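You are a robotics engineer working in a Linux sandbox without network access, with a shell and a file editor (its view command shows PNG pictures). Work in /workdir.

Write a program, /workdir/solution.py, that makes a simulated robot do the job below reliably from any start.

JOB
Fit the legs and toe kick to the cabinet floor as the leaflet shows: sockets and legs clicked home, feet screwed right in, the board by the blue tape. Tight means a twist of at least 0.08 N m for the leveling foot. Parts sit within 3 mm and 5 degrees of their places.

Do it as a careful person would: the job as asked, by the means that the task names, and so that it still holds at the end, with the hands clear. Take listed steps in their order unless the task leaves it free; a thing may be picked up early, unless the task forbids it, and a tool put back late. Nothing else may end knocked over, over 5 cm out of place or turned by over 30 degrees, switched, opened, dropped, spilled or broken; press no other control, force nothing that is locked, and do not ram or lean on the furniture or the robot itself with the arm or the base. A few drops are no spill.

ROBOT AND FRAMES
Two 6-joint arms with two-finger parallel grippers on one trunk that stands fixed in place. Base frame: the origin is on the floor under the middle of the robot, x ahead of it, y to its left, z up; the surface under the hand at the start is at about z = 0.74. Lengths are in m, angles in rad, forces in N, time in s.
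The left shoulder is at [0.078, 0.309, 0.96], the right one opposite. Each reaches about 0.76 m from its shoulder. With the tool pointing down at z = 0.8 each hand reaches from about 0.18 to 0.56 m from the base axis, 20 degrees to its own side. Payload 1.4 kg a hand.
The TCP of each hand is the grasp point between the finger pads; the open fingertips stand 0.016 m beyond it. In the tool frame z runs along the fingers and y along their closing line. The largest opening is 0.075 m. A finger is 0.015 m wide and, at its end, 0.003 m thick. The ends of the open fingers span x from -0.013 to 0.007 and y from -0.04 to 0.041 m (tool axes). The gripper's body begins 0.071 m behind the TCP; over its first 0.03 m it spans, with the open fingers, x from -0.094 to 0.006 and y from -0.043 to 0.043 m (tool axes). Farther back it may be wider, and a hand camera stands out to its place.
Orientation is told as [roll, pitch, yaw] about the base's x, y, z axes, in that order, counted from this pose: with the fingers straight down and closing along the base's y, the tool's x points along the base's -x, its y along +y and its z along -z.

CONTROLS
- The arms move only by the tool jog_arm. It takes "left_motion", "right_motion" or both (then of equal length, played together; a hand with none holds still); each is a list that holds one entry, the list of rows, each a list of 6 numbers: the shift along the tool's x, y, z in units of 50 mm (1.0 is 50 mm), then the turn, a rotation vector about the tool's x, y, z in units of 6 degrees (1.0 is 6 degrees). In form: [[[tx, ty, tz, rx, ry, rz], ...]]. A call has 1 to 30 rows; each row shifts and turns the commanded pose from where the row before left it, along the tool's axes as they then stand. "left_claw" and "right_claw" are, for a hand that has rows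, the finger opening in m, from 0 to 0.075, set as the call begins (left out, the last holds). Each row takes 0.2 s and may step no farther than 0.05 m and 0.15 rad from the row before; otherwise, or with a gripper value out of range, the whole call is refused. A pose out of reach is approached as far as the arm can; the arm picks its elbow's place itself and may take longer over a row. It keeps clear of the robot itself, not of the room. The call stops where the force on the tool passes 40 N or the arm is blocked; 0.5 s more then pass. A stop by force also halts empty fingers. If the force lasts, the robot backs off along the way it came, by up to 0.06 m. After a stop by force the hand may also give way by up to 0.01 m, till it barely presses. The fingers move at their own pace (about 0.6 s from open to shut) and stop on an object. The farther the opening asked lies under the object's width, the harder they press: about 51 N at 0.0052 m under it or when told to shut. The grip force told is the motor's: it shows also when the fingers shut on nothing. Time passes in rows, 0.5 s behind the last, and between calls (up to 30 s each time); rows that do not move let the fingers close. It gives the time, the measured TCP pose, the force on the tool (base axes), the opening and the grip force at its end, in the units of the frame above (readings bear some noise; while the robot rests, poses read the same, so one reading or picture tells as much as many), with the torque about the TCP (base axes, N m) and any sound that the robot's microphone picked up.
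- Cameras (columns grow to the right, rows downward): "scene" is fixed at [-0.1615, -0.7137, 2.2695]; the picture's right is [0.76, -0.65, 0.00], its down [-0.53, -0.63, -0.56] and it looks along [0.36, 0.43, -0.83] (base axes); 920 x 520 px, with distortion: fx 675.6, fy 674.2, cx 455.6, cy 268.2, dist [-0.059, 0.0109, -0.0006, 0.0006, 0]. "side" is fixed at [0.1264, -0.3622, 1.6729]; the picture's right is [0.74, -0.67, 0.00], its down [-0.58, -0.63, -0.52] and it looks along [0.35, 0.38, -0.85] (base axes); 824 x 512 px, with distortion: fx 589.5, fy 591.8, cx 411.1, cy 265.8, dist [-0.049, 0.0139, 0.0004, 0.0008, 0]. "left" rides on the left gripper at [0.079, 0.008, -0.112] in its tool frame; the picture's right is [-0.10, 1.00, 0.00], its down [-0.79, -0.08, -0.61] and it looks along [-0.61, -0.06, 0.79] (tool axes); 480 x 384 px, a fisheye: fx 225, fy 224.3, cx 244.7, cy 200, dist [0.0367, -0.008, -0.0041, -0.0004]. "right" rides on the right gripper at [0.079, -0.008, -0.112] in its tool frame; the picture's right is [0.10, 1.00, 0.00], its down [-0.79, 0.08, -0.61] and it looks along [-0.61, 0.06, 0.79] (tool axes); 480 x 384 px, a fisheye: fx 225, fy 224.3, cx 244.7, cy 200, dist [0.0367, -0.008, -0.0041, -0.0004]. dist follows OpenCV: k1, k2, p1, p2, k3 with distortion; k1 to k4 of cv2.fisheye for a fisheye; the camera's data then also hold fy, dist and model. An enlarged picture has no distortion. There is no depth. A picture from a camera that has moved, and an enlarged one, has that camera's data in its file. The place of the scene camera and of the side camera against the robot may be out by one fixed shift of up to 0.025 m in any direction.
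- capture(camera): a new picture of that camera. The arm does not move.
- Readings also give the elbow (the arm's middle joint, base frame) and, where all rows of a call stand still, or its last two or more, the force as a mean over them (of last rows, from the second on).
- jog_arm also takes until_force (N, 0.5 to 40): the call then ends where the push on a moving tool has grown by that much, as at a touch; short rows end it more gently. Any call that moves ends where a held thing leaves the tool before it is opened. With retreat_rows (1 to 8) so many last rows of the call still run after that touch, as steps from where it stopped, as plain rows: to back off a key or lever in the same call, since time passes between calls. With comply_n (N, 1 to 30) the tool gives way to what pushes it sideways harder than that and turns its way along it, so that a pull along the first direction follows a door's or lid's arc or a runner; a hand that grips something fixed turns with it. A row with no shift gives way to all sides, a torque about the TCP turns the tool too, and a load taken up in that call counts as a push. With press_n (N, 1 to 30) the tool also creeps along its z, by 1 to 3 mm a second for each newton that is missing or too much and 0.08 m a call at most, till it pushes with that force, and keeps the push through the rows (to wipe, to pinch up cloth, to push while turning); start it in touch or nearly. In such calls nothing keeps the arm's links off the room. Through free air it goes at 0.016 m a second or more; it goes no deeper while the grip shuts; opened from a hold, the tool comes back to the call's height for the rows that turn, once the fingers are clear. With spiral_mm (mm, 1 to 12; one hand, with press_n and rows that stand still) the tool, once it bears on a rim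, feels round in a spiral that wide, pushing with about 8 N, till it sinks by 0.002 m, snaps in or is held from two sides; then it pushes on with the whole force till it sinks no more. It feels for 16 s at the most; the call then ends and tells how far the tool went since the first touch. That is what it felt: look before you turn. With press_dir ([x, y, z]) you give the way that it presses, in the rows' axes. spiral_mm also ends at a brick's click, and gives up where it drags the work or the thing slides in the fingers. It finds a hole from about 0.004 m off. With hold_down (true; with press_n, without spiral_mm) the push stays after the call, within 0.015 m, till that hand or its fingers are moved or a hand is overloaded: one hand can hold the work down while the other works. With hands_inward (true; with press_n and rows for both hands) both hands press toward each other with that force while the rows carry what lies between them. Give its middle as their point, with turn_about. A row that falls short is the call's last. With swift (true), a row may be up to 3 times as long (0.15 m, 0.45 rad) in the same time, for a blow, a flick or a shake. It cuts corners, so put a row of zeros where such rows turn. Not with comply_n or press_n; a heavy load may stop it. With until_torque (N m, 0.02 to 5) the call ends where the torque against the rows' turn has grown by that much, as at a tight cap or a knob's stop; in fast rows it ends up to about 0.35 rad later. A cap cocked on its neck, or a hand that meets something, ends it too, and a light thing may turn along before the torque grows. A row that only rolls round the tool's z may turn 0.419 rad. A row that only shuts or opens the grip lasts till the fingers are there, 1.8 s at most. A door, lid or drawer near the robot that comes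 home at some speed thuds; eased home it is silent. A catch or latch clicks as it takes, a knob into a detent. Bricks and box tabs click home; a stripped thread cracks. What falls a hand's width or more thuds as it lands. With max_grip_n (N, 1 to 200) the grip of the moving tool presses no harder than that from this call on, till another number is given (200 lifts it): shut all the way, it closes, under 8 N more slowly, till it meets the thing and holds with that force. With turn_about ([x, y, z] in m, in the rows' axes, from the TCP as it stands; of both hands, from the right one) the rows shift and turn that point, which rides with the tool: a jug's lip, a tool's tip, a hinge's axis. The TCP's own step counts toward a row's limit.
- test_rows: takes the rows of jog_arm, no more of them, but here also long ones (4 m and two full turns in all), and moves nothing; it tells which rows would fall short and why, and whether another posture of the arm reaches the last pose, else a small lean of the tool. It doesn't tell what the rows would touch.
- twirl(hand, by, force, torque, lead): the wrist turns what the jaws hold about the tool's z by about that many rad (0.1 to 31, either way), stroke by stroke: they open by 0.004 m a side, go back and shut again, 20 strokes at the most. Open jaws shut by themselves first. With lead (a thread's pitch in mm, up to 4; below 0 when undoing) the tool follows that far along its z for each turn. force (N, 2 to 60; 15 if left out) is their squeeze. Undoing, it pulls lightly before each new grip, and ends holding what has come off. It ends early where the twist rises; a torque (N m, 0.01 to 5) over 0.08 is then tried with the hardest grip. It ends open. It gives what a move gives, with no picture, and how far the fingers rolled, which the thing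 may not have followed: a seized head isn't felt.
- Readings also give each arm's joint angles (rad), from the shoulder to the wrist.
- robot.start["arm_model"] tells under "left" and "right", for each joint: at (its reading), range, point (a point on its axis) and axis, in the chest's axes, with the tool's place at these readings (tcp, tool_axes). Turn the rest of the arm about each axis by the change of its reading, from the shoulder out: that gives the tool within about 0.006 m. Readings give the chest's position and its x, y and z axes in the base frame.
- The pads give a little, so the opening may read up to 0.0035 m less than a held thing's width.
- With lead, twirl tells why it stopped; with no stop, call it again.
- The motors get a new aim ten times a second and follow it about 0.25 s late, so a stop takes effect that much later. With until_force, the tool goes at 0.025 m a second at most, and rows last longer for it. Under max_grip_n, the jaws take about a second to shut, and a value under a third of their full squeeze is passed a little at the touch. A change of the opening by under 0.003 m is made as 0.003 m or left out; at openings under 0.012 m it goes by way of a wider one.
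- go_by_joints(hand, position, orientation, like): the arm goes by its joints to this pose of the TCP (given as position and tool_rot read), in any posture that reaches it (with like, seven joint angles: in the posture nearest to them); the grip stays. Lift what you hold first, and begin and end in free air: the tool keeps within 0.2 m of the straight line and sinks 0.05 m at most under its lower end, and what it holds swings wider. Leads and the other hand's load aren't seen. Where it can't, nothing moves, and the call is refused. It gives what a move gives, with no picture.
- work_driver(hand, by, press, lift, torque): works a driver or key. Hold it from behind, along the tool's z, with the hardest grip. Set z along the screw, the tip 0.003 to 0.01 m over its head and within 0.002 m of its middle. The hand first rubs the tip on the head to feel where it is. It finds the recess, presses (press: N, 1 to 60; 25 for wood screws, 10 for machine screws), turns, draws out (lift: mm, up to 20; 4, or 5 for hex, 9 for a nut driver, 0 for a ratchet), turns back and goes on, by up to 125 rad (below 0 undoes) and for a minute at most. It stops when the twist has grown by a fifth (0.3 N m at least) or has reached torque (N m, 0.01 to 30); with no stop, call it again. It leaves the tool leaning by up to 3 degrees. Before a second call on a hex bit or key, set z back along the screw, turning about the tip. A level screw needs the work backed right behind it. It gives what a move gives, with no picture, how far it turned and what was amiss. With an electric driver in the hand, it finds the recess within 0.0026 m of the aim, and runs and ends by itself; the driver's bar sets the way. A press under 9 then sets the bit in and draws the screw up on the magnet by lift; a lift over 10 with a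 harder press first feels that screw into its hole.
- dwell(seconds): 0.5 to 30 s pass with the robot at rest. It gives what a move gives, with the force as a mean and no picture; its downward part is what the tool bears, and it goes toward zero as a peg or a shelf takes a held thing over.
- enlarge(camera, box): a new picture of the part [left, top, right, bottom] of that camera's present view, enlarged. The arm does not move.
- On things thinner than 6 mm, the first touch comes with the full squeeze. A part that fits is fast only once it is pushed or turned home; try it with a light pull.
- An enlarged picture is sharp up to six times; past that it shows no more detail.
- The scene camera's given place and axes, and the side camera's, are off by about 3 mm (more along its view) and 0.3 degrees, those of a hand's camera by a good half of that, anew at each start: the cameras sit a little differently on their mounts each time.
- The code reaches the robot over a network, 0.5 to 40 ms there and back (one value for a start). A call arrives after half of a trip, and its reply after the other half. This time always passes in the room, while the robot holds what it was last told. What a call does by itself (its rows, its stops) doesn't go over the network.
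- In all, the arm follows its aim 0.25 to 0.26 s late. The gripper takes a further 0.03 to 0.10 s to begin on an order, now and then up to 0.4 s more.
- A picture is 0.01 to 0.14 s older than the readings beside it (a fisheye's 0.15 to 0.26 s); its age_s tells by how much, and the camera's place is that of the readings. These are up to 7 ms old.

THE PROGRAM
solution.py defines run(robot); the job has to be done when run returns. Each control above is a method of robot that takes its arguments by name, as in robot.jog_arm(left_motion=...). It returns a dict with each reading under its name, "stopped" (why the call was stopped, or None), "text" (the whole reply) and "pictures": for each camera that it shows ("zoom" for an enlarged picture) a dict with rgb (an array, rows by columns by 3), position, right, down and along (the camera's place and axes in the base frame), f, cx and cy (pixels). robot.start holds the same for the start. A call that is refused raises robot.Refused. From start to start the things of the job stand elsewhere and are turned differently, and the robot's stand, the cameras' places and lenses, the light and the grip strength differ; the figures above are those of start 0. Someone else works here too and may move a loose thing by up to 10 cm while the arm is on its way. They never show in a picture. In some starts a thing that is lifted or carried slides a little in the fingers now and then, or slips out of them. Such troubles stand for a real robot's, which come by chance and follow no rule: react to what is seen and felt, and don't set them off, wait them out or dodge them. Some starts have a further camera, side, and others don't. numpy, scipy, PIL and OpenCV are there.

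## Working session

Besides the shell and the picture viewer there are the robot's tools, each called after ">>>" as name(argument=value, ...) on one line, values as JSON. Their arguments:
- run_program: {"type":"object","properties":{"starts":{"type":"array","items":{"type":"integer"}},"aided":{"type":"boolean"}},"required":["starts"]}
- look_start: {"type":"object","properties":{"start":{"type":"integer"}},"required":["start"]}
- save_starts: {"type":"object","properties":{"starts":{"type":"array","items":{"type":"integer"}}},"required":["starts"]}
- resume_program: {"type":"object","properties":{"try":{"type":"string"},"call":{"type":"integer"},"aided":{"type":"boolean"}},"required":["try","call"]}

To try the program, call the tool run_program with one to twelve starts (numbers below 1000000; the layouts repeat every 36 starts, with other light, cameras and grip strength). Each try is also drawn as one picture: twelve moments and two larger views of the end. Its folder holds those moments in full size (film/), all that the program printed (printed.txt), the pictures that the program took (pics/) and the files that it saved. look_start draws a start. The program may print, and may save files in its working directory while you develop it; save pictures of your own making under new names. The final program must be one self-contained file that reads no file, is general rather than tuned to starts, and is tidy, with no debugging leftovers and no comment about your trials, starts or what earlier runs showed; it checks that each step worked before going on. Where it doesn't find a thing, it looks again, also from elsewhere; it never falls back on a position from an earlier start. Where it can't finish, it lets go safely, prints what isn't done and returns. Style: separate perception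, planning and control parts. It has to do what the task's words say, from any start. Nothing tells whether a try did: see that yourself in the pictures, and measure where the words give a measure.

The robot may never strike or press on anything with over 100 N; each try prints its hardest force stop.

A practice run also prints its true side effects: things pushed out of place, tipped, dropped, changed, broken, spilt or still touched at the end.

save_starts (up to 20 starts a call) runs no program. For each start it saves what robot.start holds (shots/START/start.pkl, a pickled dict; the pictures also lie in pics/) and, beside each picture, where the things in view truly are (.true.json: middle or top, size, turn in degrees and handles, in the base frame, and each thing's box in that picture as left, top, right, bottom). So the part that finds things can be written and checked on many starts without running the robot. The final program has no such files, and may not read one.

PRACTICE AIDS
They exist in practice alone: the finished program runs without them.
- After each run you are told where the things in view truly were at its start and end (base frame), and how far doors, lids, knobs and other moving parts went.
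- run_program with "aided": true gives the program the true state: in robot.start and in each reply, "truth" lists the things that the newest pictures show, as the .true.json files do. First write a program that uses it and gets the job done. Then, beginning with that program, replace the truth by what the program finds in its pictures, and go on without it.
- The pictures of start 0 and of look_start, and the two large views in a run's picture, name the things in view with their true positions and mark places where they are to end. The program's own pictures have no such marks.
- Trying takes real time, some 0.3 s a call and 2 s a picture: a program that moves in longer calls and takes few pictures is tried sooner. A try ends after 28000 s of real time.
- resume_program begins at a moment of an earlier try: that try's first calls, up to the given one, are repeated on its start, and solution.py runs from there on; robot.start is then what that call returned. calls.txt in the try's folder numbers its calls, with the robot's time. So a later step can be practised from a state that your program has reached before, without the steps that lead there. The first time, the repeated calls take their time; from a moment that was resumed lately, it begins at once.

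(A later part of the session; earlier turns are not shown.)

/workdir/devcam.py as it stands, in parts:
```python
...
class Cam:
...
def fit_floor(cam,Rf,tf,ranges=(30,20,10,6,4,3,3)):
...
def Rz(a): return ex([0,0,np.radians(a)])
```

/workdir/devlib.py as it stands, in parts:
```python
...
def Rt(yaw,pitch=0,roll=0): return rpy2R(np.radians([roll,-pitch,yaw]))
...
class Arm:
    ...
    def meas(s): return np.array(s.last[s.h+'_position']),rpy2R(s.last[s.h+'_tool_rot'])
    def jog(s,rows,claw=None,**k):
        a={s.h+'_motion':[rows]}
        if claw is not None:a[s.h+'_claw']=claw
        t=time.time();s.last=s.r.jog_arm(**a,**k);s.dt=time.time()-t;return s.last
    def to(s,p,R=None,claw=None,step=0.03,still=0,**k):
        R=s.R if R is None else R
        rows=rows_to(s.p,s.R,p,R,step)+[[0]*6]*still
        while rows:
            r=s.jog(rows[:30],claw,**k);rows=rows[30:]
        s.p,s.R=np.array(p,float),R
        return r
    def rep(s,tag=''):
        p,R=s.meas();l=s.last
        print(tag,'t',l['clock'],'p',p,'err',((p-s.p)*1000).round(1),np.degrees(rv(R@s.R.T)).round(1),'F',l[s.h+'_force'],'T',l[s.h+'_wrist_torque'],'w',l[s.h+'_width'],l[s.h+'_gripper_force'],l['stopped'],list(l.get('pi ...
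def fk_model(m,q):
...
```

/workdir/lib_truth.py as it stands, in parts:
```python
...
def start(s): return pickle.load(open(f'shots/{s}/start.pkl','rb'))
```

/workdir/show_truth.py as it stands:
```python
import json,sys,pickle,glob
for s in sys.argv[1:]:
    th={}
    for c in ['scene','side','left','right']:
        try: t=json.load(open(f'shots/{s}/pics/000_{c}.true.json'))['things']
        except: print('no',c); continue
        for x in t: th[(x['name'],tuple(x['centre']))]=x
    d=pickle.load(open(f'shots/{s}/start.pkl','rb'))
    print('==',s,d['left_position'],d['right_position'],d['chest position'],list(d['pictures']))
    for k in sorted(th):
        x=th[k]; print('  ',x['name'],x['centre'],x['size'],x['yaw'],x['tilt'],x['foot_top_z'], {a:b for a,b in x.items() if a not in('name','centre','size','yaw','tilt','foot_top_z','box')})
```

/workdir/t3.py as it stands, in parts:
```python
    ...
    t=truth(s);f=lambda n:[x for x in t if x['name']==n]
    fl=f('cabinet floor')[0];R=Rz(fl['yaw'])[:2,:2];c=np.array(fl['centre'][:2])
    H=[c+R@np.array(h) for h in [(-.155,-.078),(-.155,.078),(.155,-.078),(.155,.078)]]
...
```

View /workdir/v/a.png

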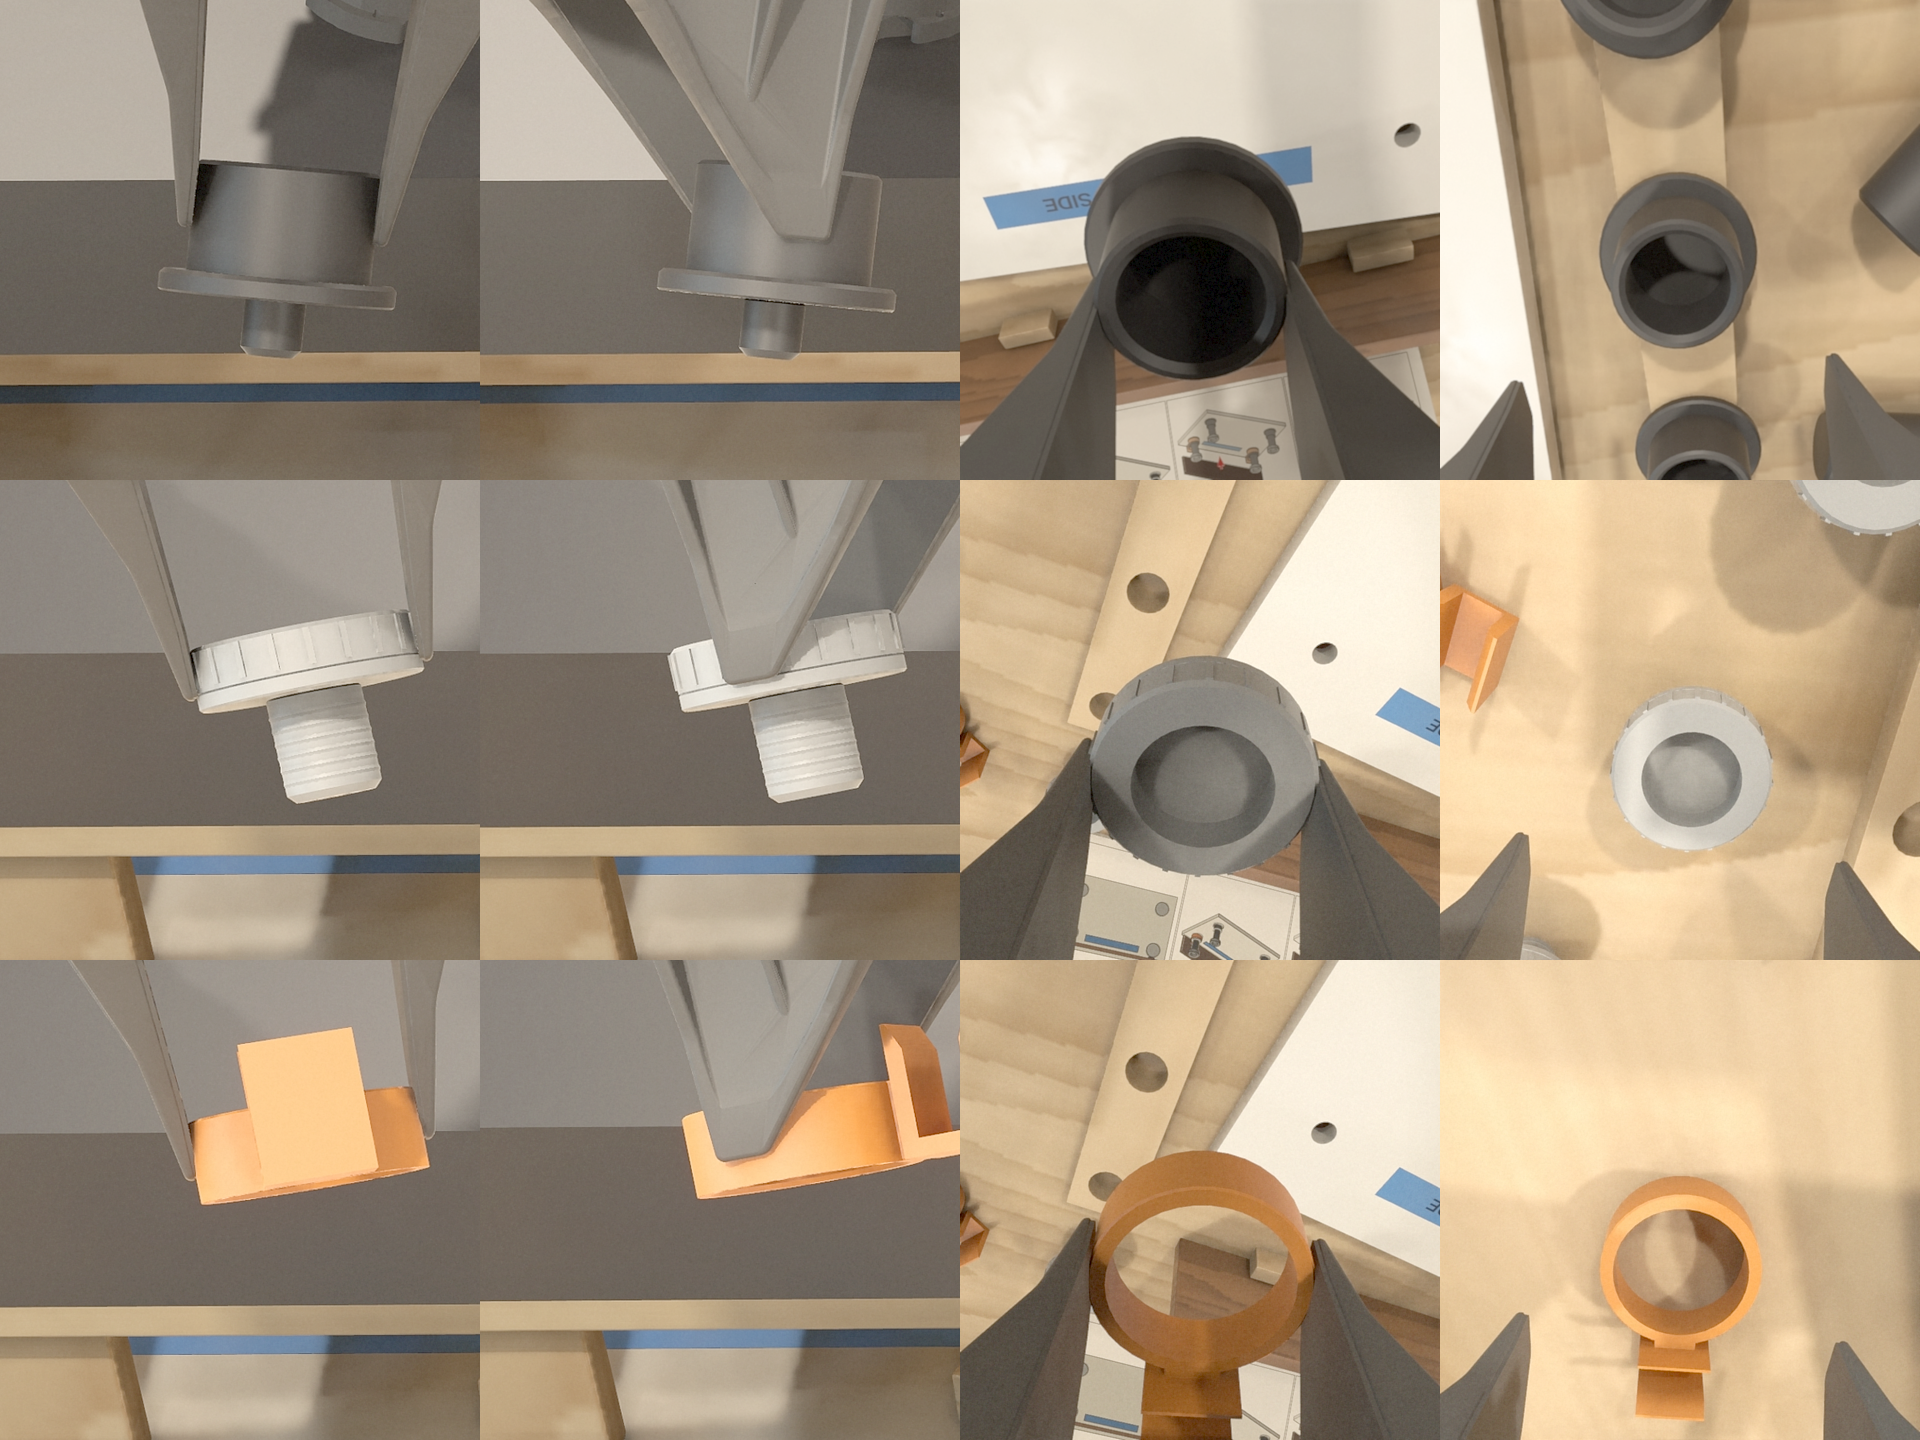

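```bash
cd /workdir; python3 show_truth.py 25 | cut -c1-110; cat > devexp.py <<'E'
from devkin import *
class X:
    def __init__(s,robot):
        s.r=robot;s.T=robot.start['truth'];s.A={h:Arm(robot,h) for h in('left','right')};s.cor={}
    def look(s,cam='scene'):
        r=s.r.capture(camera=cam);s.T=r['truth'];return r
    def near(s,name,p):
        c=[x for x in s.T if x['name']==name];return min(c,key=lambda x:np.linalg.norm(np.array(x['centre'])-p))
    def floor(s):
        fl=s.near('cabinet floor',0);return Rz(fl['yaw']),np.array(fl['centre'])+[0,0,.009]
    def hole(s,i,j):
        R,t=s.floor();return t+R@[.155*i,.078*j,0]
    def corr(s,A):
        c=Cam(s.look(A.h)['pictures'][A.h]);Rr,tr=c.R.copy(),c.t.copy();n,sd,sg=fit_floor(c,*s.floor())
        p,R=A.meas();dR=c.R@Rr.T;dp=c.t+dR@(p-tr)-p;print('corr',n,dp,np.degrees(rv(dR)).round(1),sg[3:]);s.cor[A.h]=(dp,dR);return dp,dR
    def pick(s,A,g,R,claw=.075):
        A.to(np.r_[A.p[:2],max(A.p[2],.95)]);A.to(np.r_[g[:2]*[.85,1],.96],Rt(0),claw=claw);dp,dR=s.corr(A)
        A.to(g+[0,0,.07]-dp,dR.T@R);A.to(g-dp,step=.01);A.to(A.p,claw=0,still=4);A.rep('shut');A.to(A.p+[0,0,.12])
    def align(s,A,name,goal,R,off):
        A.to(np.r_[goal[:2],.97],Rt(-20 if A.h=='left' else 20));dp,dR=s.corr(A)
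        A.to(goal+[0,0,off]-dp,dR.T@R)
        for k in range(4):
            s.look(A.h);t=s.near(name,goal);e=goal-t['centre'];print('  align',(e*1000).round(1),t['tilt'],t['yaw'])
            if np.abs(e[:2]).max()<.0011:break
            A.to(A.p+e)
    def tell(s,A,name,p,tag):
        A.rep(tag);extra={k:v for k,v in A.last.items() if not k.startswith(('left_','right_','chest','left joints','right joints')) and k not in('text','pictures','truth','clock','stopped')}
        s.look(A.h);t=s.near(name,p);f=s.near('cabinet floor',0);print('     ',extra,t['centre'],t['tilt'],t['yaw'],'floor',f['centre'],f['yaw'])
E
cat > solution.py <<'E'
import sys; sys.path.insert(0,'/workdir')
from devexp import *
def run(robot):
    x=X(robot);L,R=x.A['left'],x.A['right']
    R.to([.25,-.35,1.0])
    for n,(i,j) in enumerate([(1,-1),(1,1)]):
        t=x.near('leg socket',[.3,.45,.76]);h=x.hole(i,j)
        x.pick(L,np.r_[t['centre'][:2],.776],Rt(0))
        x.align(L,'leg socket',h+[0,0,.0215+.008],Rt(-30,10*n),.014)
        if n==0:
            for k in range(14):
                L.to(L.p-[0,0,.003],step=.003);x.tell(L,'leg socket',h,'push%d'%k)
                if L.last['stopped']:break
        else:
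            L.to(L.p+[.002,0.002,-.005]);d=L.R.T@x.cor['left'][1].T@[0,0,-1]
            L.jog([[0]*6]*3,press_n=25,spiral_mm=5,press_dir=list(d));x.tell(L,'leg socket',h,'spiral');print(L.last['text'])
        L.jog([[0]*6]*4,claw=.07);x.tell(L,'leg socket',h,'open')
        L.to(L.p+[0,0,.12]);x.tell(L,'leg socket',h,'up')
E
```

```text
== 25 [0.2471, 0.4758, 0.9928] [0.309, -0.1277, 1.012] [-0.0001, -0.0, 0.9599] ['scene', 'right', 'left', 'sid
   cabinet floor [0.343, 0.208, 0.749] [0.41, 0.27, 0.018] -89.0 0 [0.74, 0.758] {}
   cabinet leg [0.223, 0.569, 0.756] [0.032, 0.032, 0.08] 154.0 90 [0.74, 0.772] {}
   cabinet leg [0.308, 0.593, 0.78] [0.032, 0.032, 0.08] -60.0 0 [0.74, 0.82] {}
   cabinet leg [0.369, 0.613, 0.756] [0.032, 0.032, 0.08] -84.0 90 [0.74, 0.772] {}
   cabinet leg [0.549, 0.563, 0.756] [0.032, 0.032, 0.08] -28.0 90 [0.74, 0.772] {}
   leg socket [0.223, 0.488, 0.763] [0.054, 0.054, 0.043] -90.0 0 [0.741, 0.784] {}
   leg socket [0.308, 0.488, 0.763] [0.054, 0.054, 0.043] -90.0 0 [0.741, 0.784] {}
   leg socket [0.393, 0.488, 0.763] [0.054, 0.054, 0.043] -90.0 0 [0.741, 0.784] {}
   leg socket [0.478, 0.488, 0.763] [0.054, 0.054, 0.043] -90.0 0 [0.741, 0.784] {}
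   leveling foot [0.206, -0.201, 0.759] [0.051, 0.051, 0.038] 23.0 0 [0.74, 0.778] {}
   leveling foot [0.392, -0.048, 0.759] [0.051, 0.051, 0.038] -90.0 0 [0.74, 0.778] {}
   leveling foot [0.477, -0.048, 0.759] [0.051, 0.051, 0.038] -90.0 0 [0.74, 0.778] {}
   leveling foot [0.539, -0.126, 0.759] [0.051, 0.051, 0.038] 10.0 0 [0.74, 0.778] {}
   toe kick board [0.518, 0.22, 0.784] [0.41, 0.012, 0.088] -90.0 0 [0.74, 0.828] {}
   toe kick clip [0.293, -0.177, 0.755] [0.051, 0.074, 0.03] -7.0 0 [0.74, 0.77] {}
   toe kick clip [0.423, -0.229, 0.755] [0.051, 0.074, 0.03] 13.0 0 [0.74, 0.77] {}
```

>>> run_program(starts=[25], aided=true)

```text
start 25: the program ran to its end; ended at 62 s after 73 calls; force stops 4, the hardest at 340 N; side effects: lg kick is still touched; picture: runs/009_start25/film.png
truly, at the start (base frame, m): cabinet floor middle [0.343, 0.208, 0.749], turned -89.0 degrees; toe kick clip middle [0.293, -0.177, 0.755], turned -7.0 degrees; toe kick clip middle [0.423, -0.229, 0.755], turned 13.0 degrees; toe kick board middle [0.518, 0.22, 0.784], turned -90.0 degrees; leg socket middle [0.223, 0.488, 0.763], turned -90.0 degrees; cabinet leg middle [0.223, 0.569, 0.756], turned 154.0 degrees; leveling foot middle [0.206, -0.201, 0.759], turned 23.0 degrees; leg socket middle [0.308, 0.488, 0.763], turned -90.0 degrees; cabinet leg middle [0.308, 0.593, 0.78], turned -60.0 degrees; leveling foot middle [0.539, -0.126, 0.759], turned 10.0 degrees; leg socket middle [0.393, 0.488, 0.763], turned -90.0 degrees; cabinet leg middle [0.369, 0.613, 0.756], turned -84.0 degrees; leveling foot middle [0.392, -0.048, 0.759], turned -90.0 degrees; leg socket middle [0.478, 0.488, 0.763], turned -90.0 degrees; cabinet leg middle [0.549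, 0.563, 0.756], turned -28.0 degrees; leveling foot middle [0.477, -0.048, 0.759], turned -90.0 degrees
truly, at the end (base frame, m): cabinet floor middle [0.343, 0.208, 0.749], turned -89.0 degrees; toe kick clip middle [0.293, -0.177, 0.755], turned -7.0 degrees; toe kick clip middle [0.423, -0.229, 0.755], turned 13.0 degrees; toe kick board middle [0.521, 0.22, 0.784], turned -90.0 degrees; leg socket middle [0.223, 0.488, 0.763], turned -90.0 degrees; cabinet leg middle [0.223, 0.569, 0.756], turned 154.0 degrees; leveling foot middle [0.206, -0.201, 0.759], turned 23.0 degrees; leg socket middle [0.267, 0.052, 0.767], turned -121.0 degrees; cabinet leg middle [0.308, 0.593, 0.78], turned -60.0 degrees; leveling foot middle [0.539, -0.126, 0.759], turned 10.0 degrees; leg socket middle [0.393, 0.488, 0.763], turned -90.0 degrees; cabinet leg middle [0.369, 0.613, 0.756], turned -84.0 degrees; leveling foot middle [0.392, -0.048, 0.759], turned -90.0 degrees; leg socket middle [0.478, 0.488, 0.763], turned -90.0 degrees; cabinet leg middle [0.549, 0.563, 0.756], turned -28.0 degrees; leveling foot middle [0.477, -0.048, 0.759], turned -90.0 degrees
7   2.4  20.5] 0 -121.0
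  align [156.7   2.4  20.5] 0 -121.0
  align [156.7   2.4  20.5] 0 -121.0
spiral t 60.2 p [0.4996 0.1126 0.7963] err [-548.1   55.9  -84.4] [ 9.7 13.8 24.8] F [-307.6, 121.1, 99.9] T [-11.62, -32.67, 2.99] w 0.0026 13.9 stopped in row 1 (left hand): the arm was blocked (hand on something outside); the commanded pose is now the measured one [] 0.6
      {'stops so far': '5, the hardest at 340 N', 'stopped in row 1 (left hand)': 'the arm was blocked (hand on something outside); the commanded pose is now the measured one'} [0.267, 0.052, 0.767] 0 -121.0 floor [0.343, 0.208, 0.749] -89.0
clock: 60.2
left_position: [0.4996, 0.1126, 0.7963]
left_tool_rot: [0.059, 0.028, -0.133]
left_force: [-307.6, 121.1, 99.9]
left_wrist_torque: [-11.62, -32.67, 2.99]
left_width: 0.0026
left_gripper_force: 13.9
left_joint angles: [0.396, 1.379, 0.0, 0.333, 1.47, 1.621, 0.265]
left_elbow: [0.3171, 0.192, 1.01]
right_position: [0.248, -0.3473, 1.0028]
right_tool_rot: [0.004, 0.002, -0.002]
right_force: [0.9, -0.5, -0.7]
right_wrist_torque: [-0.03, -0.02, -0.02]
right_width: 0.0751
right_gripper_force: 0.1
right_joint angles: [-0.202, -0.131, 0.0, 1.859, 1.415, 1.569, -0.201]
right_elbow: [0.046, -0.297, 1.2221]
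left joints allow a turn about the tool's z of: [2.269, -1.745]
chest position: [-0.0082, 0.0018, 0.9602]
chest axes: [[1.0, 0.0001, 0.0095], [-0.0001, 1.0, -0.002], [-0.0095, 0.002, 1.0]]
stops so far: 5, the hardest at 340 N
stopped in row 1 (left hand): the arm was blocked (hand on something outside); the commanded pose is now the measured one
open t 60.9 p [0.4911 0.0768 0.7938] err [-556.6   20.1  -86.9] [ 2.6 18.1 32.4] F [-55.7, 9.5, 26.0] T [-1.92, -9.04, 2.89] w 0.071 4.4 stopped in row 1 (left hand): the arm was blocked (hand on something outside); the commanded pose is now the measured one [] 0.6
      {'stops so far': '6, the hardest at 340 N', 'stopped in row 1 (left hand)': 'the arm was blocked (hand on something outside); the commanded pose is now the measured one'} [0.267, 0.052, 0.767] 0 -121.0 floor [0.343, 0.208, 0.749] -89.0
up t 61.6 p [0.4868 0.106  0.7968] err [-560.9   49.3 -203.9] [ 8.7 17.5 26.2] F [-2.5, -2.2, -1.7] T [0.05, -0.09, 0.01] w 0.0699 0.0 None [] 0.7
      {'left hand out of reach, approached as far as the arm can': 'row 1 (row 1: joint 4 at its end (1 is at the shoulder); short by 0.018 m and 0.0 rad)', 'stops so far': '6, the hardest at 340 N'} [0.267, 0.052, 0.767] 0 -121.0 floor [0.343, 0.208, 0.749] -89.0
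```

```bash
cd /workdir; head -48 runs/009_start25/printed.txt | cut -c1-260
```

```text
corr 216 [ 0.0005 -0.0189  0.0009] [-2.6  4.2  2.3] [0.0005 0.0002 0.0006]
shut t 9.2 p [0.3065 0.5063 0.7766] err [-1.  -0.6  1.5] [-0.5  0.1  0.1] F [1.5, 0.9, 4.7] T [0.01, -0.09, 0.03] w 0.0411 50.2 None [] 1.7
corr 162 [ 0.01    0.0168 -0.0036] [4.6 1.9 2.3] [0.0005 0.0005 0.0004]
  align [-1.3 -3.3 -4.5] 0 -121.0
  align [ 0.7 -1.3  1.5] 1 -121.0
  align [-0.3  0.7  0.5] 1 -121.0
push0 t 18.5 p [0.2584 0.0317 0.7998] err [1.3 1.5 0.7] [ 0.1  0.  -0.2] F [-0.7, -0.9, 0.9] T [0.03, 0.04, 0.0] w 0.0411 49.4 None [] 1.3
      {} [0.268, 0.051, 0.785] 1 -121.0 floor [0.343, 0.208, 0.749] -89.0
push1 t 19.4 p [0.258  0.0318 0.7968] err [0.9 1.6 0.7] [ 0.1  0.  -0.2] F [1.7, 0.6, 0.4] T [-0.01, -0.01, -0.01] w 0.0411 50.0 None [] 1.1
      {} [0.268, 0.052, 0.782] 1 -121.0 floor [0.343, 0.208, 0.749] -89.0
push2 t 20.3 p [0.2578 0.0312 0.7939] err [0.7 1.  0.8] [ 0.2  0.1 -0.3] F [-1.5, 1.5, 0.5] T [0.04, 0.0, -0.04] w 0.0411 50.1 None [] 1.2
      {} [0.267, 0.051, 0.779] 1 -121.0 floor [0.343, 0.208, 0.749] -89.0
push3 t 21.3 p [0.258  0.0324 0.7915] err [0.9 2.2 1.4] [ 0.5  0.1 -0.1] F [-0.5, 2.0, 2.3] T [0.01, -0.02, 0.03] w 0.0411 50.2 None [] 1.3
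      {} [0.267, 0.052, 0.777] 1 -121.0 floor [0.343, 0.208, 0.749] -89.0
push4 t 22.2 p [0.2579 0.0323 0.7895] err [0.8 2.1 2.4] [ 0.5  0.1 -0.1] F [0.4, -0.1, 6.8] T [0.07, -0.03, -0.02] w 0.0411 49.8 None [] 1.2
      {} [0.267, 0.052, 0.776] 1 -121.0 floor [0.343, 0.208, 0.749] -89.0
push5 t 23.2 p [0.2575 0.0322 0.787 ] err [0.4 2.  2.9] [ 0.5  0.1 -0.2] F [0.2, -0.2, 7.1] T [0.04, 0.0, -0.01] w 0.0411 50.0 None [] 1.3
      {} [0.267, 0.052, 0.773] 1 -121.0 floor [0.343, 0.208, 0.749] -89.0
push6 t 24.1 p [0.2579 0.0327 0.7853] err [0.8 2.5 4.2] [ 0.5  0.  -0.1] F [0.0, 1.1, 10.3] T [0.09, -0.03, -0.02] w 0.0411 49.8 None [] 1.2
      {} [0.267, 0.052, 0.772] 1 -121.0 floor [0.343, 0.208, 0.749] -89.0
push7 t 25.1 p [0.2574 0.0327 0.7839] err [0.3 2.5 5.8] [ 0.5  0.1 -0.2] F [1.0, 0.4, 16.0] T [0.12, 0.03, -0.03] w 0.0411 49.9 None [] 1.5
      {} [0.267, 0.052, 0.771] 1 -121.0 floor [0.343, 0.208, 0.749] -89.0
push8 t 26.0 p [0.2574 0.0325 0.7814] err [0.3 2.3 6.3] [ 0.5  0.2 -0.1] F [0.9, 0.6, 17.4] T [0.12, -0.03, 0.01] w 0.0411 49.7 None [] 1.3
      {} [0.267, 0.052, 0.768] 1 -121.0 floor [0.343, 0.208, 0.749] -89.0
push9 t 26.9 p [0.2572 0.0327 0.7794] err [0.1 2.5 7.3] [ 0.5  0.4 -0.2] F [1.4, 2.0, 19.3] T [-0.23, -0.11, -0.04] w 0.0411 49.4 None [] 1.6
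      {'heard': 'snap'} [0.267, 0.052, 0.767] 1 -121.0 floor [0.343, 0.208, 0.749] -89.0
push10 t 27.9 p [0.2569 0.0329 0.7789] err [-0.2  2.7  9.8] [ 0.5  0.5 -0.2] F [1.1, 1.3, 25.5] T [-0.14, -0.1, -0.01] w 0.0411 49.8 None [] 1.4
      {} [0.267, 0.052, 0.767] 1 -121.0 floor [0.343, 0.208, 0.749] -89.0
push11 t 28.9 p [0.2553 0.0347 0.7768] err [-1.8  4.5 10.7] [ 1.   1.  -0.1] F [2.0, 1.8, 28.5] T [-0.18, -0.2, 0.03] w 0.0411 50.1 None [] 1.7
      {} [0.267, 0.052, 0.767] 1 -121.0 floor [0.343, 0.208, 0.749] -89.0
push12 t 29.8 p [0.2543 0.0356 0.7747] err [-2.8  5.4 11.6] [ 1.2  1.2 -0.2] F [2.7, 0.6, 30.4] T [-0.09, -0.14, 0.04] w 0.0411 50.3 None [] 1.4
      {} [0.267, 0.052, 0.767] 1 -121.0 floor [0.343, 0.208, 0.749] -89.0
push13 t 30.7 p [0.2541 0.0361 0.7736] err [-3.   5.9 13.5] [ 1.4  1.4 -0.2] F [1.1, 2.6, 35.2] T [-0.19, -0.16, 0.01] w 0.0411 50.6 None [] 1.6
      {} [0.267, 0.052, 0.767] 1 -121.0 floor [0.343, 0.208, 0.749] -89.0
open t 31.6 p [0.2621 0.0426 0.7804] err [ 5.  12.4 20.3] [ 3.1 -0.6 -0.4] F [3.9, 0.7, 17.4] T [-0.39, 0.21, 0.07] w 0.0644 0.1 stopped in row 1 (left hand): the force on the tool passed its limit at 44 N (the readings are from after the stop); the commanded 
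      {'stops so far': '1, the hardest at 44 N', 'stopped in row 1 (left hand)': 'the force on the tool passed its limit at 44 N (the readings are from after the stop); the commanded pose is now the measured one'} [0.267, 0.052, 0.767] 0 -121.0 floor [0.343, 0
up t 32.9 p [0.2586 0.0375 0.8922] err [ 1.5  7.3 12.1] [ 3.8  0.  -0.8] F [0.5, 0.2, -2.1] T [-0.03, -0.03, -0.02] w 0.0648 0.2 None [] 1.1
      {'stops so far': '1, the hardest at 44 N'} [0.267, 0.052, 0.767] 0 -121.0 floor [0.343, 0.208, 0.749] -89.0
corr 199 [ 0.0028 -0.024  -0.0034] [-3.3  3.7  2.4] [0.0005 0.0004 0.0008]
shut t 43.2 p [0.2247 0.5248 0.8252] err [ 4.5 12.8 45.8] [ 3.8 -0.3 -0.3] F [-0.6, -0.6, 1.1] T [0.0, 0.04, -0.01] w 0.0 33.4 None [] 1.0
corr 148 [ 0.0048  0.0093 -0.0022] [3.2 3.3 2.3] [0.0007 0.0005 0.0002]
  align [156.7   2.4  20.5] 0 -121.0
  align [156.7   2.4  20.5] 0 -121.0
  align [156.7   2.4  20.5] 0 -121.0
  align [156.7   2.4  20.5] 0 -121.0
spiral t 60.2 p [0.4996 0.1126 0.7963] err [-548.1   55.9  -84.4] [ 9.7 13.8 24.8] F [-307.6, 121.1, 99.9] T [-11.62, -32.67, 2.99] w 0.0026 13.9 stopped in row 1 (left hand): the arm was blocked (hand on something outside); the commanded pose is now the measu
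      {'stops so far': '5, the hardest at 340 N', 'stopped in row 1 (left hand)': 'the arm was blocked (hand on something outside); the commanded pose is now the measured one'} [0.267, 0.052, 0.767] 0 -121.0 floor [0.343, 0.208, 0.749] -89.0
clock: 60.2
```

```bash
cd /workdir; python3 - <<'E'
s=open('devlib.py').read()
s=s.replace("""            r=s.jog(rows[:30],claw,**k);rows=rows[30:]
""","""            r=s.jog(rows[:30],claw,**k);rows=rows[30:]
            if r['stopped']: s.p,s.R=s.meas();return r
""")
s=s.replace("l['stopped'],list(l.get('pictures',{})),round(s.dt,1))","(l['stopped'] or '')[:200])")
open('devlib.py','w').write(s)
s=open('devexp.py').read()
s=s.replace("            A.to(A.p+e)\n","            assert np.linalg.norm(e)<.03\n            A.to(A.p+e)\n")
s+='''    def down(s,A): return [float(v) for v in A.R.T@s.cor[A.h][1].T@[0,0,-1]]
    def sync(s,A): A.p,A.R=A.meas()
    def leave(s,A,name,h,claw=.07):
        A.jog([[0]*6]*2);s.tell(A,name,h,'still');s.sync(A)
        A.jog([[0]*6]*4,claw=claw);s.tell(A,name,h,'open');s.sync(A)
        A.to(A.p+[0,0,.1]);s.tell(A,name,h,'up')
'''
open('devexp.py','w').write(s)
E
cat > solution.py <<'E'
import sys; sys.path.insert(0,'/workdir')
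from devexp import *
def run(robot):
    x=X(robot);L,R=x.A['left'],x.A['right']
    R.to([.25,-.35,1.0])
    t=x.near('leg socket',[.3,.45,.76]);h=x.hole(1,-1)
    x.pick(L,np.r_[t['centre'][:2],.776],Rt(0))
    x.align(L,'leg socket',h+[0,0,.0215+.004],Rt(-30,0),.014)
    L.to(L.p+[.002,0.002,-.002])
    L.jog([[0]*6]*3,press_n=25,spiral_mm=5,press_dir=x.down(L));x.tell(L,'leg socket',h,'spiral')
    L.jog([[0]*6]*10,press_n=30,press_dir=x.down(L));x.tell(L,'leg socket',h,'press')
    x.leave(L,'leg socket',h);L.to([.3,.45,.97],Rt(0))
    x.look();t=x.near('toe kick clip',[.29,-.17,.76]);c=np.array(t['centre'])-Rz(t['yaw'])@[0,.0115,0]
    x.pick(R,np.r_[c[:2],.759],Rt(t['yaw']+90))
    x.align(R,'toe kick clip',h+[0,.0115,.03+.015+.004],Rt(90),.006)
    for k in range(10):
        R.to(R.p-[0,0,.0035],step=.004);x.tell(R,'toe kick clip',h,'clip%d'%k)
        if R.last['right_force'][2]>15:break
    x.leave(R,'toe kick clip',h,.075);R.to([.25,-.3,.97],Rt(0))
    x.look();t=x.near('cabinet leg',[.308,.593,.78])
    x.pick(L,np.r_[t['centre'][:2],.81],Rt(40),claw=.05)
    x.align(L,'cabinet leg',h+[0,0,.03+.04+.004],Rt(-30,0),.03)
    for k in range(14):
        L.to(L.p-[0,0,.003],step=.004);x.tell(L,'cabinet leg',h,'leg%d'%k)
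        if L.last['left_force'][2]>28 or 'heard' in L.last:break
    x.leave(L,'cabinet leg',h);L.to([.3,.45,.97],Rt(0))
    x.look();t=x.near('leveling foot',[.392,-.048,.76])
    x.pick(R,np.r_[t['centre'][:2],.78],Rt(30))
    x.align(R,'leveling foot',h+[0,0,.085+.019+.004],Rt(50,0),.02)
    for k in range(10):
        R.to(R.p-[0,0,.003],step=.004);x.tell(R,'leveling foot',h,'foot%d'%k)
        if R.last['right_force'][2]>8 or 'heard' in R.last:break
    for k in range(4):
        R.last=robot.twirl(hand='right',by=6.28,lead=3,torque=0.15);x.tell(R,'leveling foot',h,'twirl')
E
```

```text
(no output)
```

>>> run_program(starts=[25], aided=true)

```text
start 25: the program crashed; ended at 78 s after 81 calls; force stops 0; side effects: lg leg1 is still touched; picture: runs/010_start25/film.png
truly, at the start (base frame, m): cabinet floor middle [0.343, 0.208, 0.749], turned -89.0 degrees; toe kick clip middle [0.293, -0.177, 0.755], turned -7.0 degrees; toe kick clip middle [0.423, -0.229, 0.755], turned 13.0 degrees; toe kick board middle [0.518, 0.22, 0.784], turned -90.0 degrees; leg socket middle [0.223, 0.488, 0.763], turned -90.0 degrees; cabinet leg middle [0.223, 0.569, 0.756], turned 154.0 degrees; leveling foot middle [0.206, -0.201, 0.759], turned 23.0 degrees; leg socket middle [0.308, 0.488, 0.763], turned -90.0 degrees; cabinet leg middle [0.308, 0.593, 0.78], turned -60.0 degrees; leveling foot middle [0.539, -0.126, 0.759], turned 10.0 degrees; leg socket middle [0.393, 0.488, 0.763], turned -90.0 degrees; cabinet leg middle [0.369, 0.613, 0.756], turned -84.0 degrees; leveling foot middle [0.392, -0.048, 0.759], turned -90.0 degrees; leg socket middle [0.478, 0.488, 0.763], turned -90.0 degrees; cabinet leg middle [0.549, 0.563, 0.756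], turned -28.0 degrees; leveling foot middle [0.477, -0.048, 0.759], turned -90.0 degrees
truly, at the end (base frame, m): cabinet floor middle [0.343, 0.208, 0.749], turned -89.0 degrees; toe kick clip middle [0.266, 0.063, 0.778], turned 2.0 degrees; toe kick clip middle [0.423, -0.229, 0.755], turned 13.0 degrees; toe kick board middle [0.518, 0.22, 0.784], turned -90.0 degrees; leg socket middle [0.223, 0.488, 0.763], turned -90.0 degrees; cabinet leg middle [0.223, 0.569, 0.756], turned 154.0 degrees; leveling foot middle [0.206, -0.201, 0.759], turned 23.0 degrees; leg socket middle [0.267, 0.052, 0.767], turned -119.0 degrees; cabinet leg middle [0.268, 0.081, 0.861], turned -131.0 degrees; leveling foot middle [0.539, -0.126, 0.759], turned 10.0 degrees; leg socket middle [0.393, 0.488, 0.763], turned -90.0 degrees; cabinet leg middle [0.369, 0.613, 0.756], turned -84.0 degrees; leveling foot middle [0.392, -0.048, 0.759], turned -90.0 degrees; leg socket middle [0.478, 0.488, 0.763], turned -90.0 degrees; cabinet leg middle [0.549, 0.563, 0.756], turned -28.0 degrees; leveling foot middle [0.477, -0.048, 0.759], turned -90.0 degrees
8, 0.749] -89.0
clip5 t 52.9 p [0.256  0.065  0.7945] err [ -1.  -10.5  -4.4] [-0.1 -0.1  3. ] F [0.4, 0.5, -0.4] T [0.01, 0.01, 0.02] w 0.05 50.0 
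      {} [0.267, 0.063, 0.786] 0 2.0 floor [0.343, 0.208, 0.749] -89.0
clip6 t 53.7 p [0.2554 0.0644 0.7912] err [ -1.6 -11.1  -4.2] [-0.1 -0.1  3.1] F [0.5, -0.8, 1.2] T [-0.05, 0.03, 0.02] w 0.05 49.8 
      {} [0.266, 0.062, 0.783] 0 2.0 floor [0.343, 0.208, 0.749] -89.0
clip7 t 54.4 p [0.2557 0.0642 0.7873] err [ -1.3 -11.3  -4.6] [-0.3  0.1  3. ] F [-0.7, -2.9, 0.5] T [0.02, -0.06, 0.02] w 0.05 50.2 
      {} [0.266, 0.062, 0.779] 0 2.0 floor [0.343, 0.208, 0.749] -89.0
clip8 t 55.2 p [0.2555 0.0646 0.786 ] err [ -1.5 -10.9  -2.4] [-0.3 -0.1  3. ] F [-0.3, -1.4, 5.2] T [0.0, 0.0, 0.03] w 0.05 50.0 
      {} [0.266, 0.063, 0.778] 0 2.0 floor [0.343, 0.208, 0.749] -89.0
clip9 t 55.9 p [0.2557 0.0644 0.7852] err [ -1.3 -11.1   0.3] [-0.3 -0.1  3. ] F [-0.4, 2.2, 10.8] T [-0.05, 0.04, -0.01] w 0.05 50.1 
      {} [0.266, 0.063, 0.778] 0 2.0 floor [0.343, 0.208, 0.749] -89.0
still t 56.9 p [0.2557 0.0644 0.7853] err [ -1.3 -11.1   0.4] [-0.3 -0.1  3. ] F [-0.1, 2.5, 10.2] T [-0.05, 0.05, 0.01] w 0.05 50.3 
      {} [0.266, 0.063, 0.778] 0 2.0 floor [0.343, 0.208, 0.749] -89.0
open t 58.4 p [0.2548 0.0645 0.7819] err [-0.9  0.1 -3.4] [0.1 0.1 0.1] F [0.4, -1.0, 1.0] T [-0.05, -0.04, 0.02] w 0.0751 0.0 
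      {} [0.266, 0.063, 0.778] 0 2.0 floor [0.343, 0.208, 0.749] -89.0
up t 59.7 p [0.2555 0.0644 0.878 ] err [ 0.7 -0.1 -3.9] [-0.2  0.   0. ] F [0.0, -1.0, -0.9] T [0.01, -0.05, 0.01] w 0.0751 0.0 
      {} [0.266, 0.063, 0.778] 0 2.0 floor [0.343, 0.208, 0.749] -89.0
corr 186 [ 0.006  -0.0242 -0.0015] [-3.8  3.4  2.5] [0.0005 0.0002 0.0007]
shut t 71.0 p [0.294  0.6057 0.7694] err [ -8.  -11.5 -42.1] [-3.2 -0.1  0.3] F [0.5, -0.4, 1.7] T [0.04, 0.0, 0.0] w 0.0303 49.3 
corr 81 [ 0.0125 -0.0275 -0.0016] [4.6 2.5 2.4] [0.0867 0.0074 0.0755]
  align [ -0.3 -29.3 -29. ] 4 -131.0
Traceback (most recent call last):
  File "solution.py", line 22, in run
    x.align(L,'cabinet leg',h+[0,0,.03+.04+.004],Rt(-30,0),.03)
    ~~~~~~~^^^^^^^^^^^^^^^^^^^^^^^^^^^^^^^^^^^^^^^^^^^^^^^^^^^^
  File "/workdir/devexp.py", line 25, in align
    assert np.linalg.norm(e)<.03
           ^^^^^^^^^^^^^^^^^^^^^
AssertionError
```

```bash
cd /workdir; d=$(ls -d runs/* | tail -1); cut -c1-420 $d/printed.txt | sed 's/err \[[^]]*\] \[[^]]*\]//; s/floor \[0.343, 0.208, 0.749\] -89.0//' | awk '/^ +\{/{printf "%s\n",$0;next}{printf "%s%s",$0,(/^(corr|  align|shut)/?"\n":"")}'
```

```text
corr 214 [ 0.0014 -0.0181  0.0006] [-2.6  4.3  2.3] [0.0005 0.0002 0.0006]
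shut t 9.4 p [0.306  0.5061 0.7766]  F [2.1, 1.3, 3.5] T [-0.01, 0.09, 0.01] w 0.0411 50.2 
corr 160 [ 0.0108  0.0159 -0.0035] [4.5 1.9 2.4] [0.0005 0.0006 0.0005]
  align [-1.3 -3.3 -3.5] 1 -118.0
  align [ 0.7 -2.3 -0.5] 1 -118.0
  align [-0.3 -0.3  0.5] 1 -118.0
spiral t 22.1 p [0.2581 0.0321 0.7809]  F [0.9, -0.6, 5.3] T [-0.19, -0.04, 0.01] w 0.0411 50.1 stopped in row 3 (left hand): it sank and bears again, or is held from two sides; the commanded pose is now the measured one      {'the left tool went since the first touch': [0.0002, -0.0002, -0.008], 'heard': 'snap', 'stopped in row 3 (left hand)': 'it sank and bears again, or is held from two sides; the commanded pose is now the measured one'} [0.267, 0.052, 0.767] 1 -118.0 
press t 24.6 p [0.2555 0.0347 0.7763]  F [3.2, 0.1, 29.3] T [-0.21, -0.16, 0.0] w 0.0411 49.8       {} [0.267, 0.052, 0.767] 1 -118.0 
still t 25.6 p [0.2555 0.0347 0.7763]  F [2.5, 1.6, 29.1] T [-0.22, -0.11, -0.01] w 0.0411 50.0       {} [0.267, 0.052, 0.767] 1 -118.0 
open t 27.1 p [0.2607 0.0444 0.7765]  F [8.0, 4.4, 31.0] T [-0.72, 0.41, 0.1] w 0.0688 0.1       {} [0.267, 0.052, 0.767] 1 -119.0 
up t 28.5 p [0.2599 0.0388 0.8641]  F [1.0, -0.4, -0.7] T [0.02, -0.01, -0.02] w 0.0699 0.1       {} [0.267, 0.052, 0.767] 1 -119.0 
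corr 159 [ 0.0044 -0.0082 -0.0011] [-2.8  1.4  0.9] [0.0008 0.0004 0.0011]
shut t 41.1 p [ 0.2837 -0.1779  0.762 ]  F [0.0, -0.6, 2.8] T [0.12, -0.02, -0.04] w 0.05 50.0 
corr 167 [ 0.0085 -0.0091 -0.0039] [-3.6 -0.4  0.8] [0.0006 0.0005 0.0007]
  align [-2.3  3.2  3. ] 0 1.0
  align [-0.3 -0.8  1. ] 0 2.0
clip0 t 49.2 p [0.2574 0.0652 0.8121]  F [-0.5, 0.1, 0.6] T [-0.01, -0.02, 0.01] w 0.05 50.0       {} [0.268, 0.063, 0.804] 0 2.0 
clip1 t 50.0 p [0.2567 0.0647 0.8087]  F [1.0, -0.2, 1.9] T [-0.04, 0.02, -0.01] w 0.05 50.2       {} [0.267, 0.063, 0.8] 0 2.0 
clip2 t 50.7 p [0.2563 0.0647 0.805 ]  F [-0.2, 0.6, 0.6] T [-0.02, 0.01, -0.02] w 0.05 50.5       {} [0.267, 0.063, 0.797] 0 2.0 
clip3 t 51.4 p [0.2564 0.0651 0.8024]  F [0.3, 0.5, 1.0] T [-0.04, 0.02, 0.02] w 0.05 50.3       {} [0.267, 0.063, 0.794] 0 2.0 
clip4 t 52.2 p [0.2563 0.065  0.7981]  F [0.3, -0.4, 0.4] T [-0.02, 0.01, 0.01] w 0.05 49.8       {} [0.267, 0.063, 0.79] 0 2.0 
clip5 t 52.9 p [0.256  0.065  0.7945]  F [0.4, 0.5, -0.4] T [0.01, 0.01, 0.02] w 0.05 50.0       {} [0.267, 0.063, 0.786] 0 2.0 
clip6 t 53.7 p [0.2554 0.0644 0.7912]  F [0.5, -0.8, 1.2] T [-0.05, 0.03, 0.02] w 0.05 49.8       {} [0.266, 0.062, 0.783] 0 2.0 
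clip7 t 54.4 p [0.2557 0.0642 0.7873]  F [-0.7, -2.9, 0.5] T [0.02, -0.06, 0.02] w 0.05 50.2       {} [0.266, 0.062, 0.779] 0 2.0 
clip8 t 55.2 p [0.2555 0.0646 0.786 ]  F [-0.3, -1.4, 5.2] T [0.0, 0.0, 0.03] w 0.05 50.0       {} [0.266, 0.063, 0.778] 0 2.0 
clip9 t 55.9 p [0.2557 0.0644 0.7852]  F [-0.4, 2.2, 10.8] T [-0.05, 0.04, -0.01] w 0.05 50.1       {} [0.266, 0.063, 0.778] 0 2.0 
still t 56.9 p [0.2557 0.0644 0.7853]  F [-0.1, 2.5, 10.2] T [-0.05, 0.05, 0.01] w 0.05 50.3       {} [0.266, 0.063, 0.778] 0 2.0 
open t 58.4 p [0.2548 0.0645 0.7819]  F [0.4, -1.0, 1.0] T [-0.05, -0.04, 0.02] w 0.0751 0.0       {} [0.266, 0.063, 0.778] 0 2.0 
up t 59.7 p [0.2555 0.0644 0.878 ]  F [0.0, -1.0, -0.9] T [0.01, -0.05, 0.01] w 0.0751 0.0       {} [0.266, 0.063, 0.778] 0 2.0 
corr 186 [ 0.006  -0.0242 -0.0015] [-3.8  3.4  2.5] [0.0005 0.0002 0.0007]
shut t 71.0 p [0.294  0.6057 0.7694]  F [0.5, -0.4, 1.7] T [0.04, 0.0, 0.0] w 0.0303 49.3 
corr 81 [ 0.0125 -0.0275 -0.0016] [4.6 2.5 2.4] [0.0867 0.0074 0.0755]
  align [ -0.3 -29.3 -29. ] 4 -131.0
```

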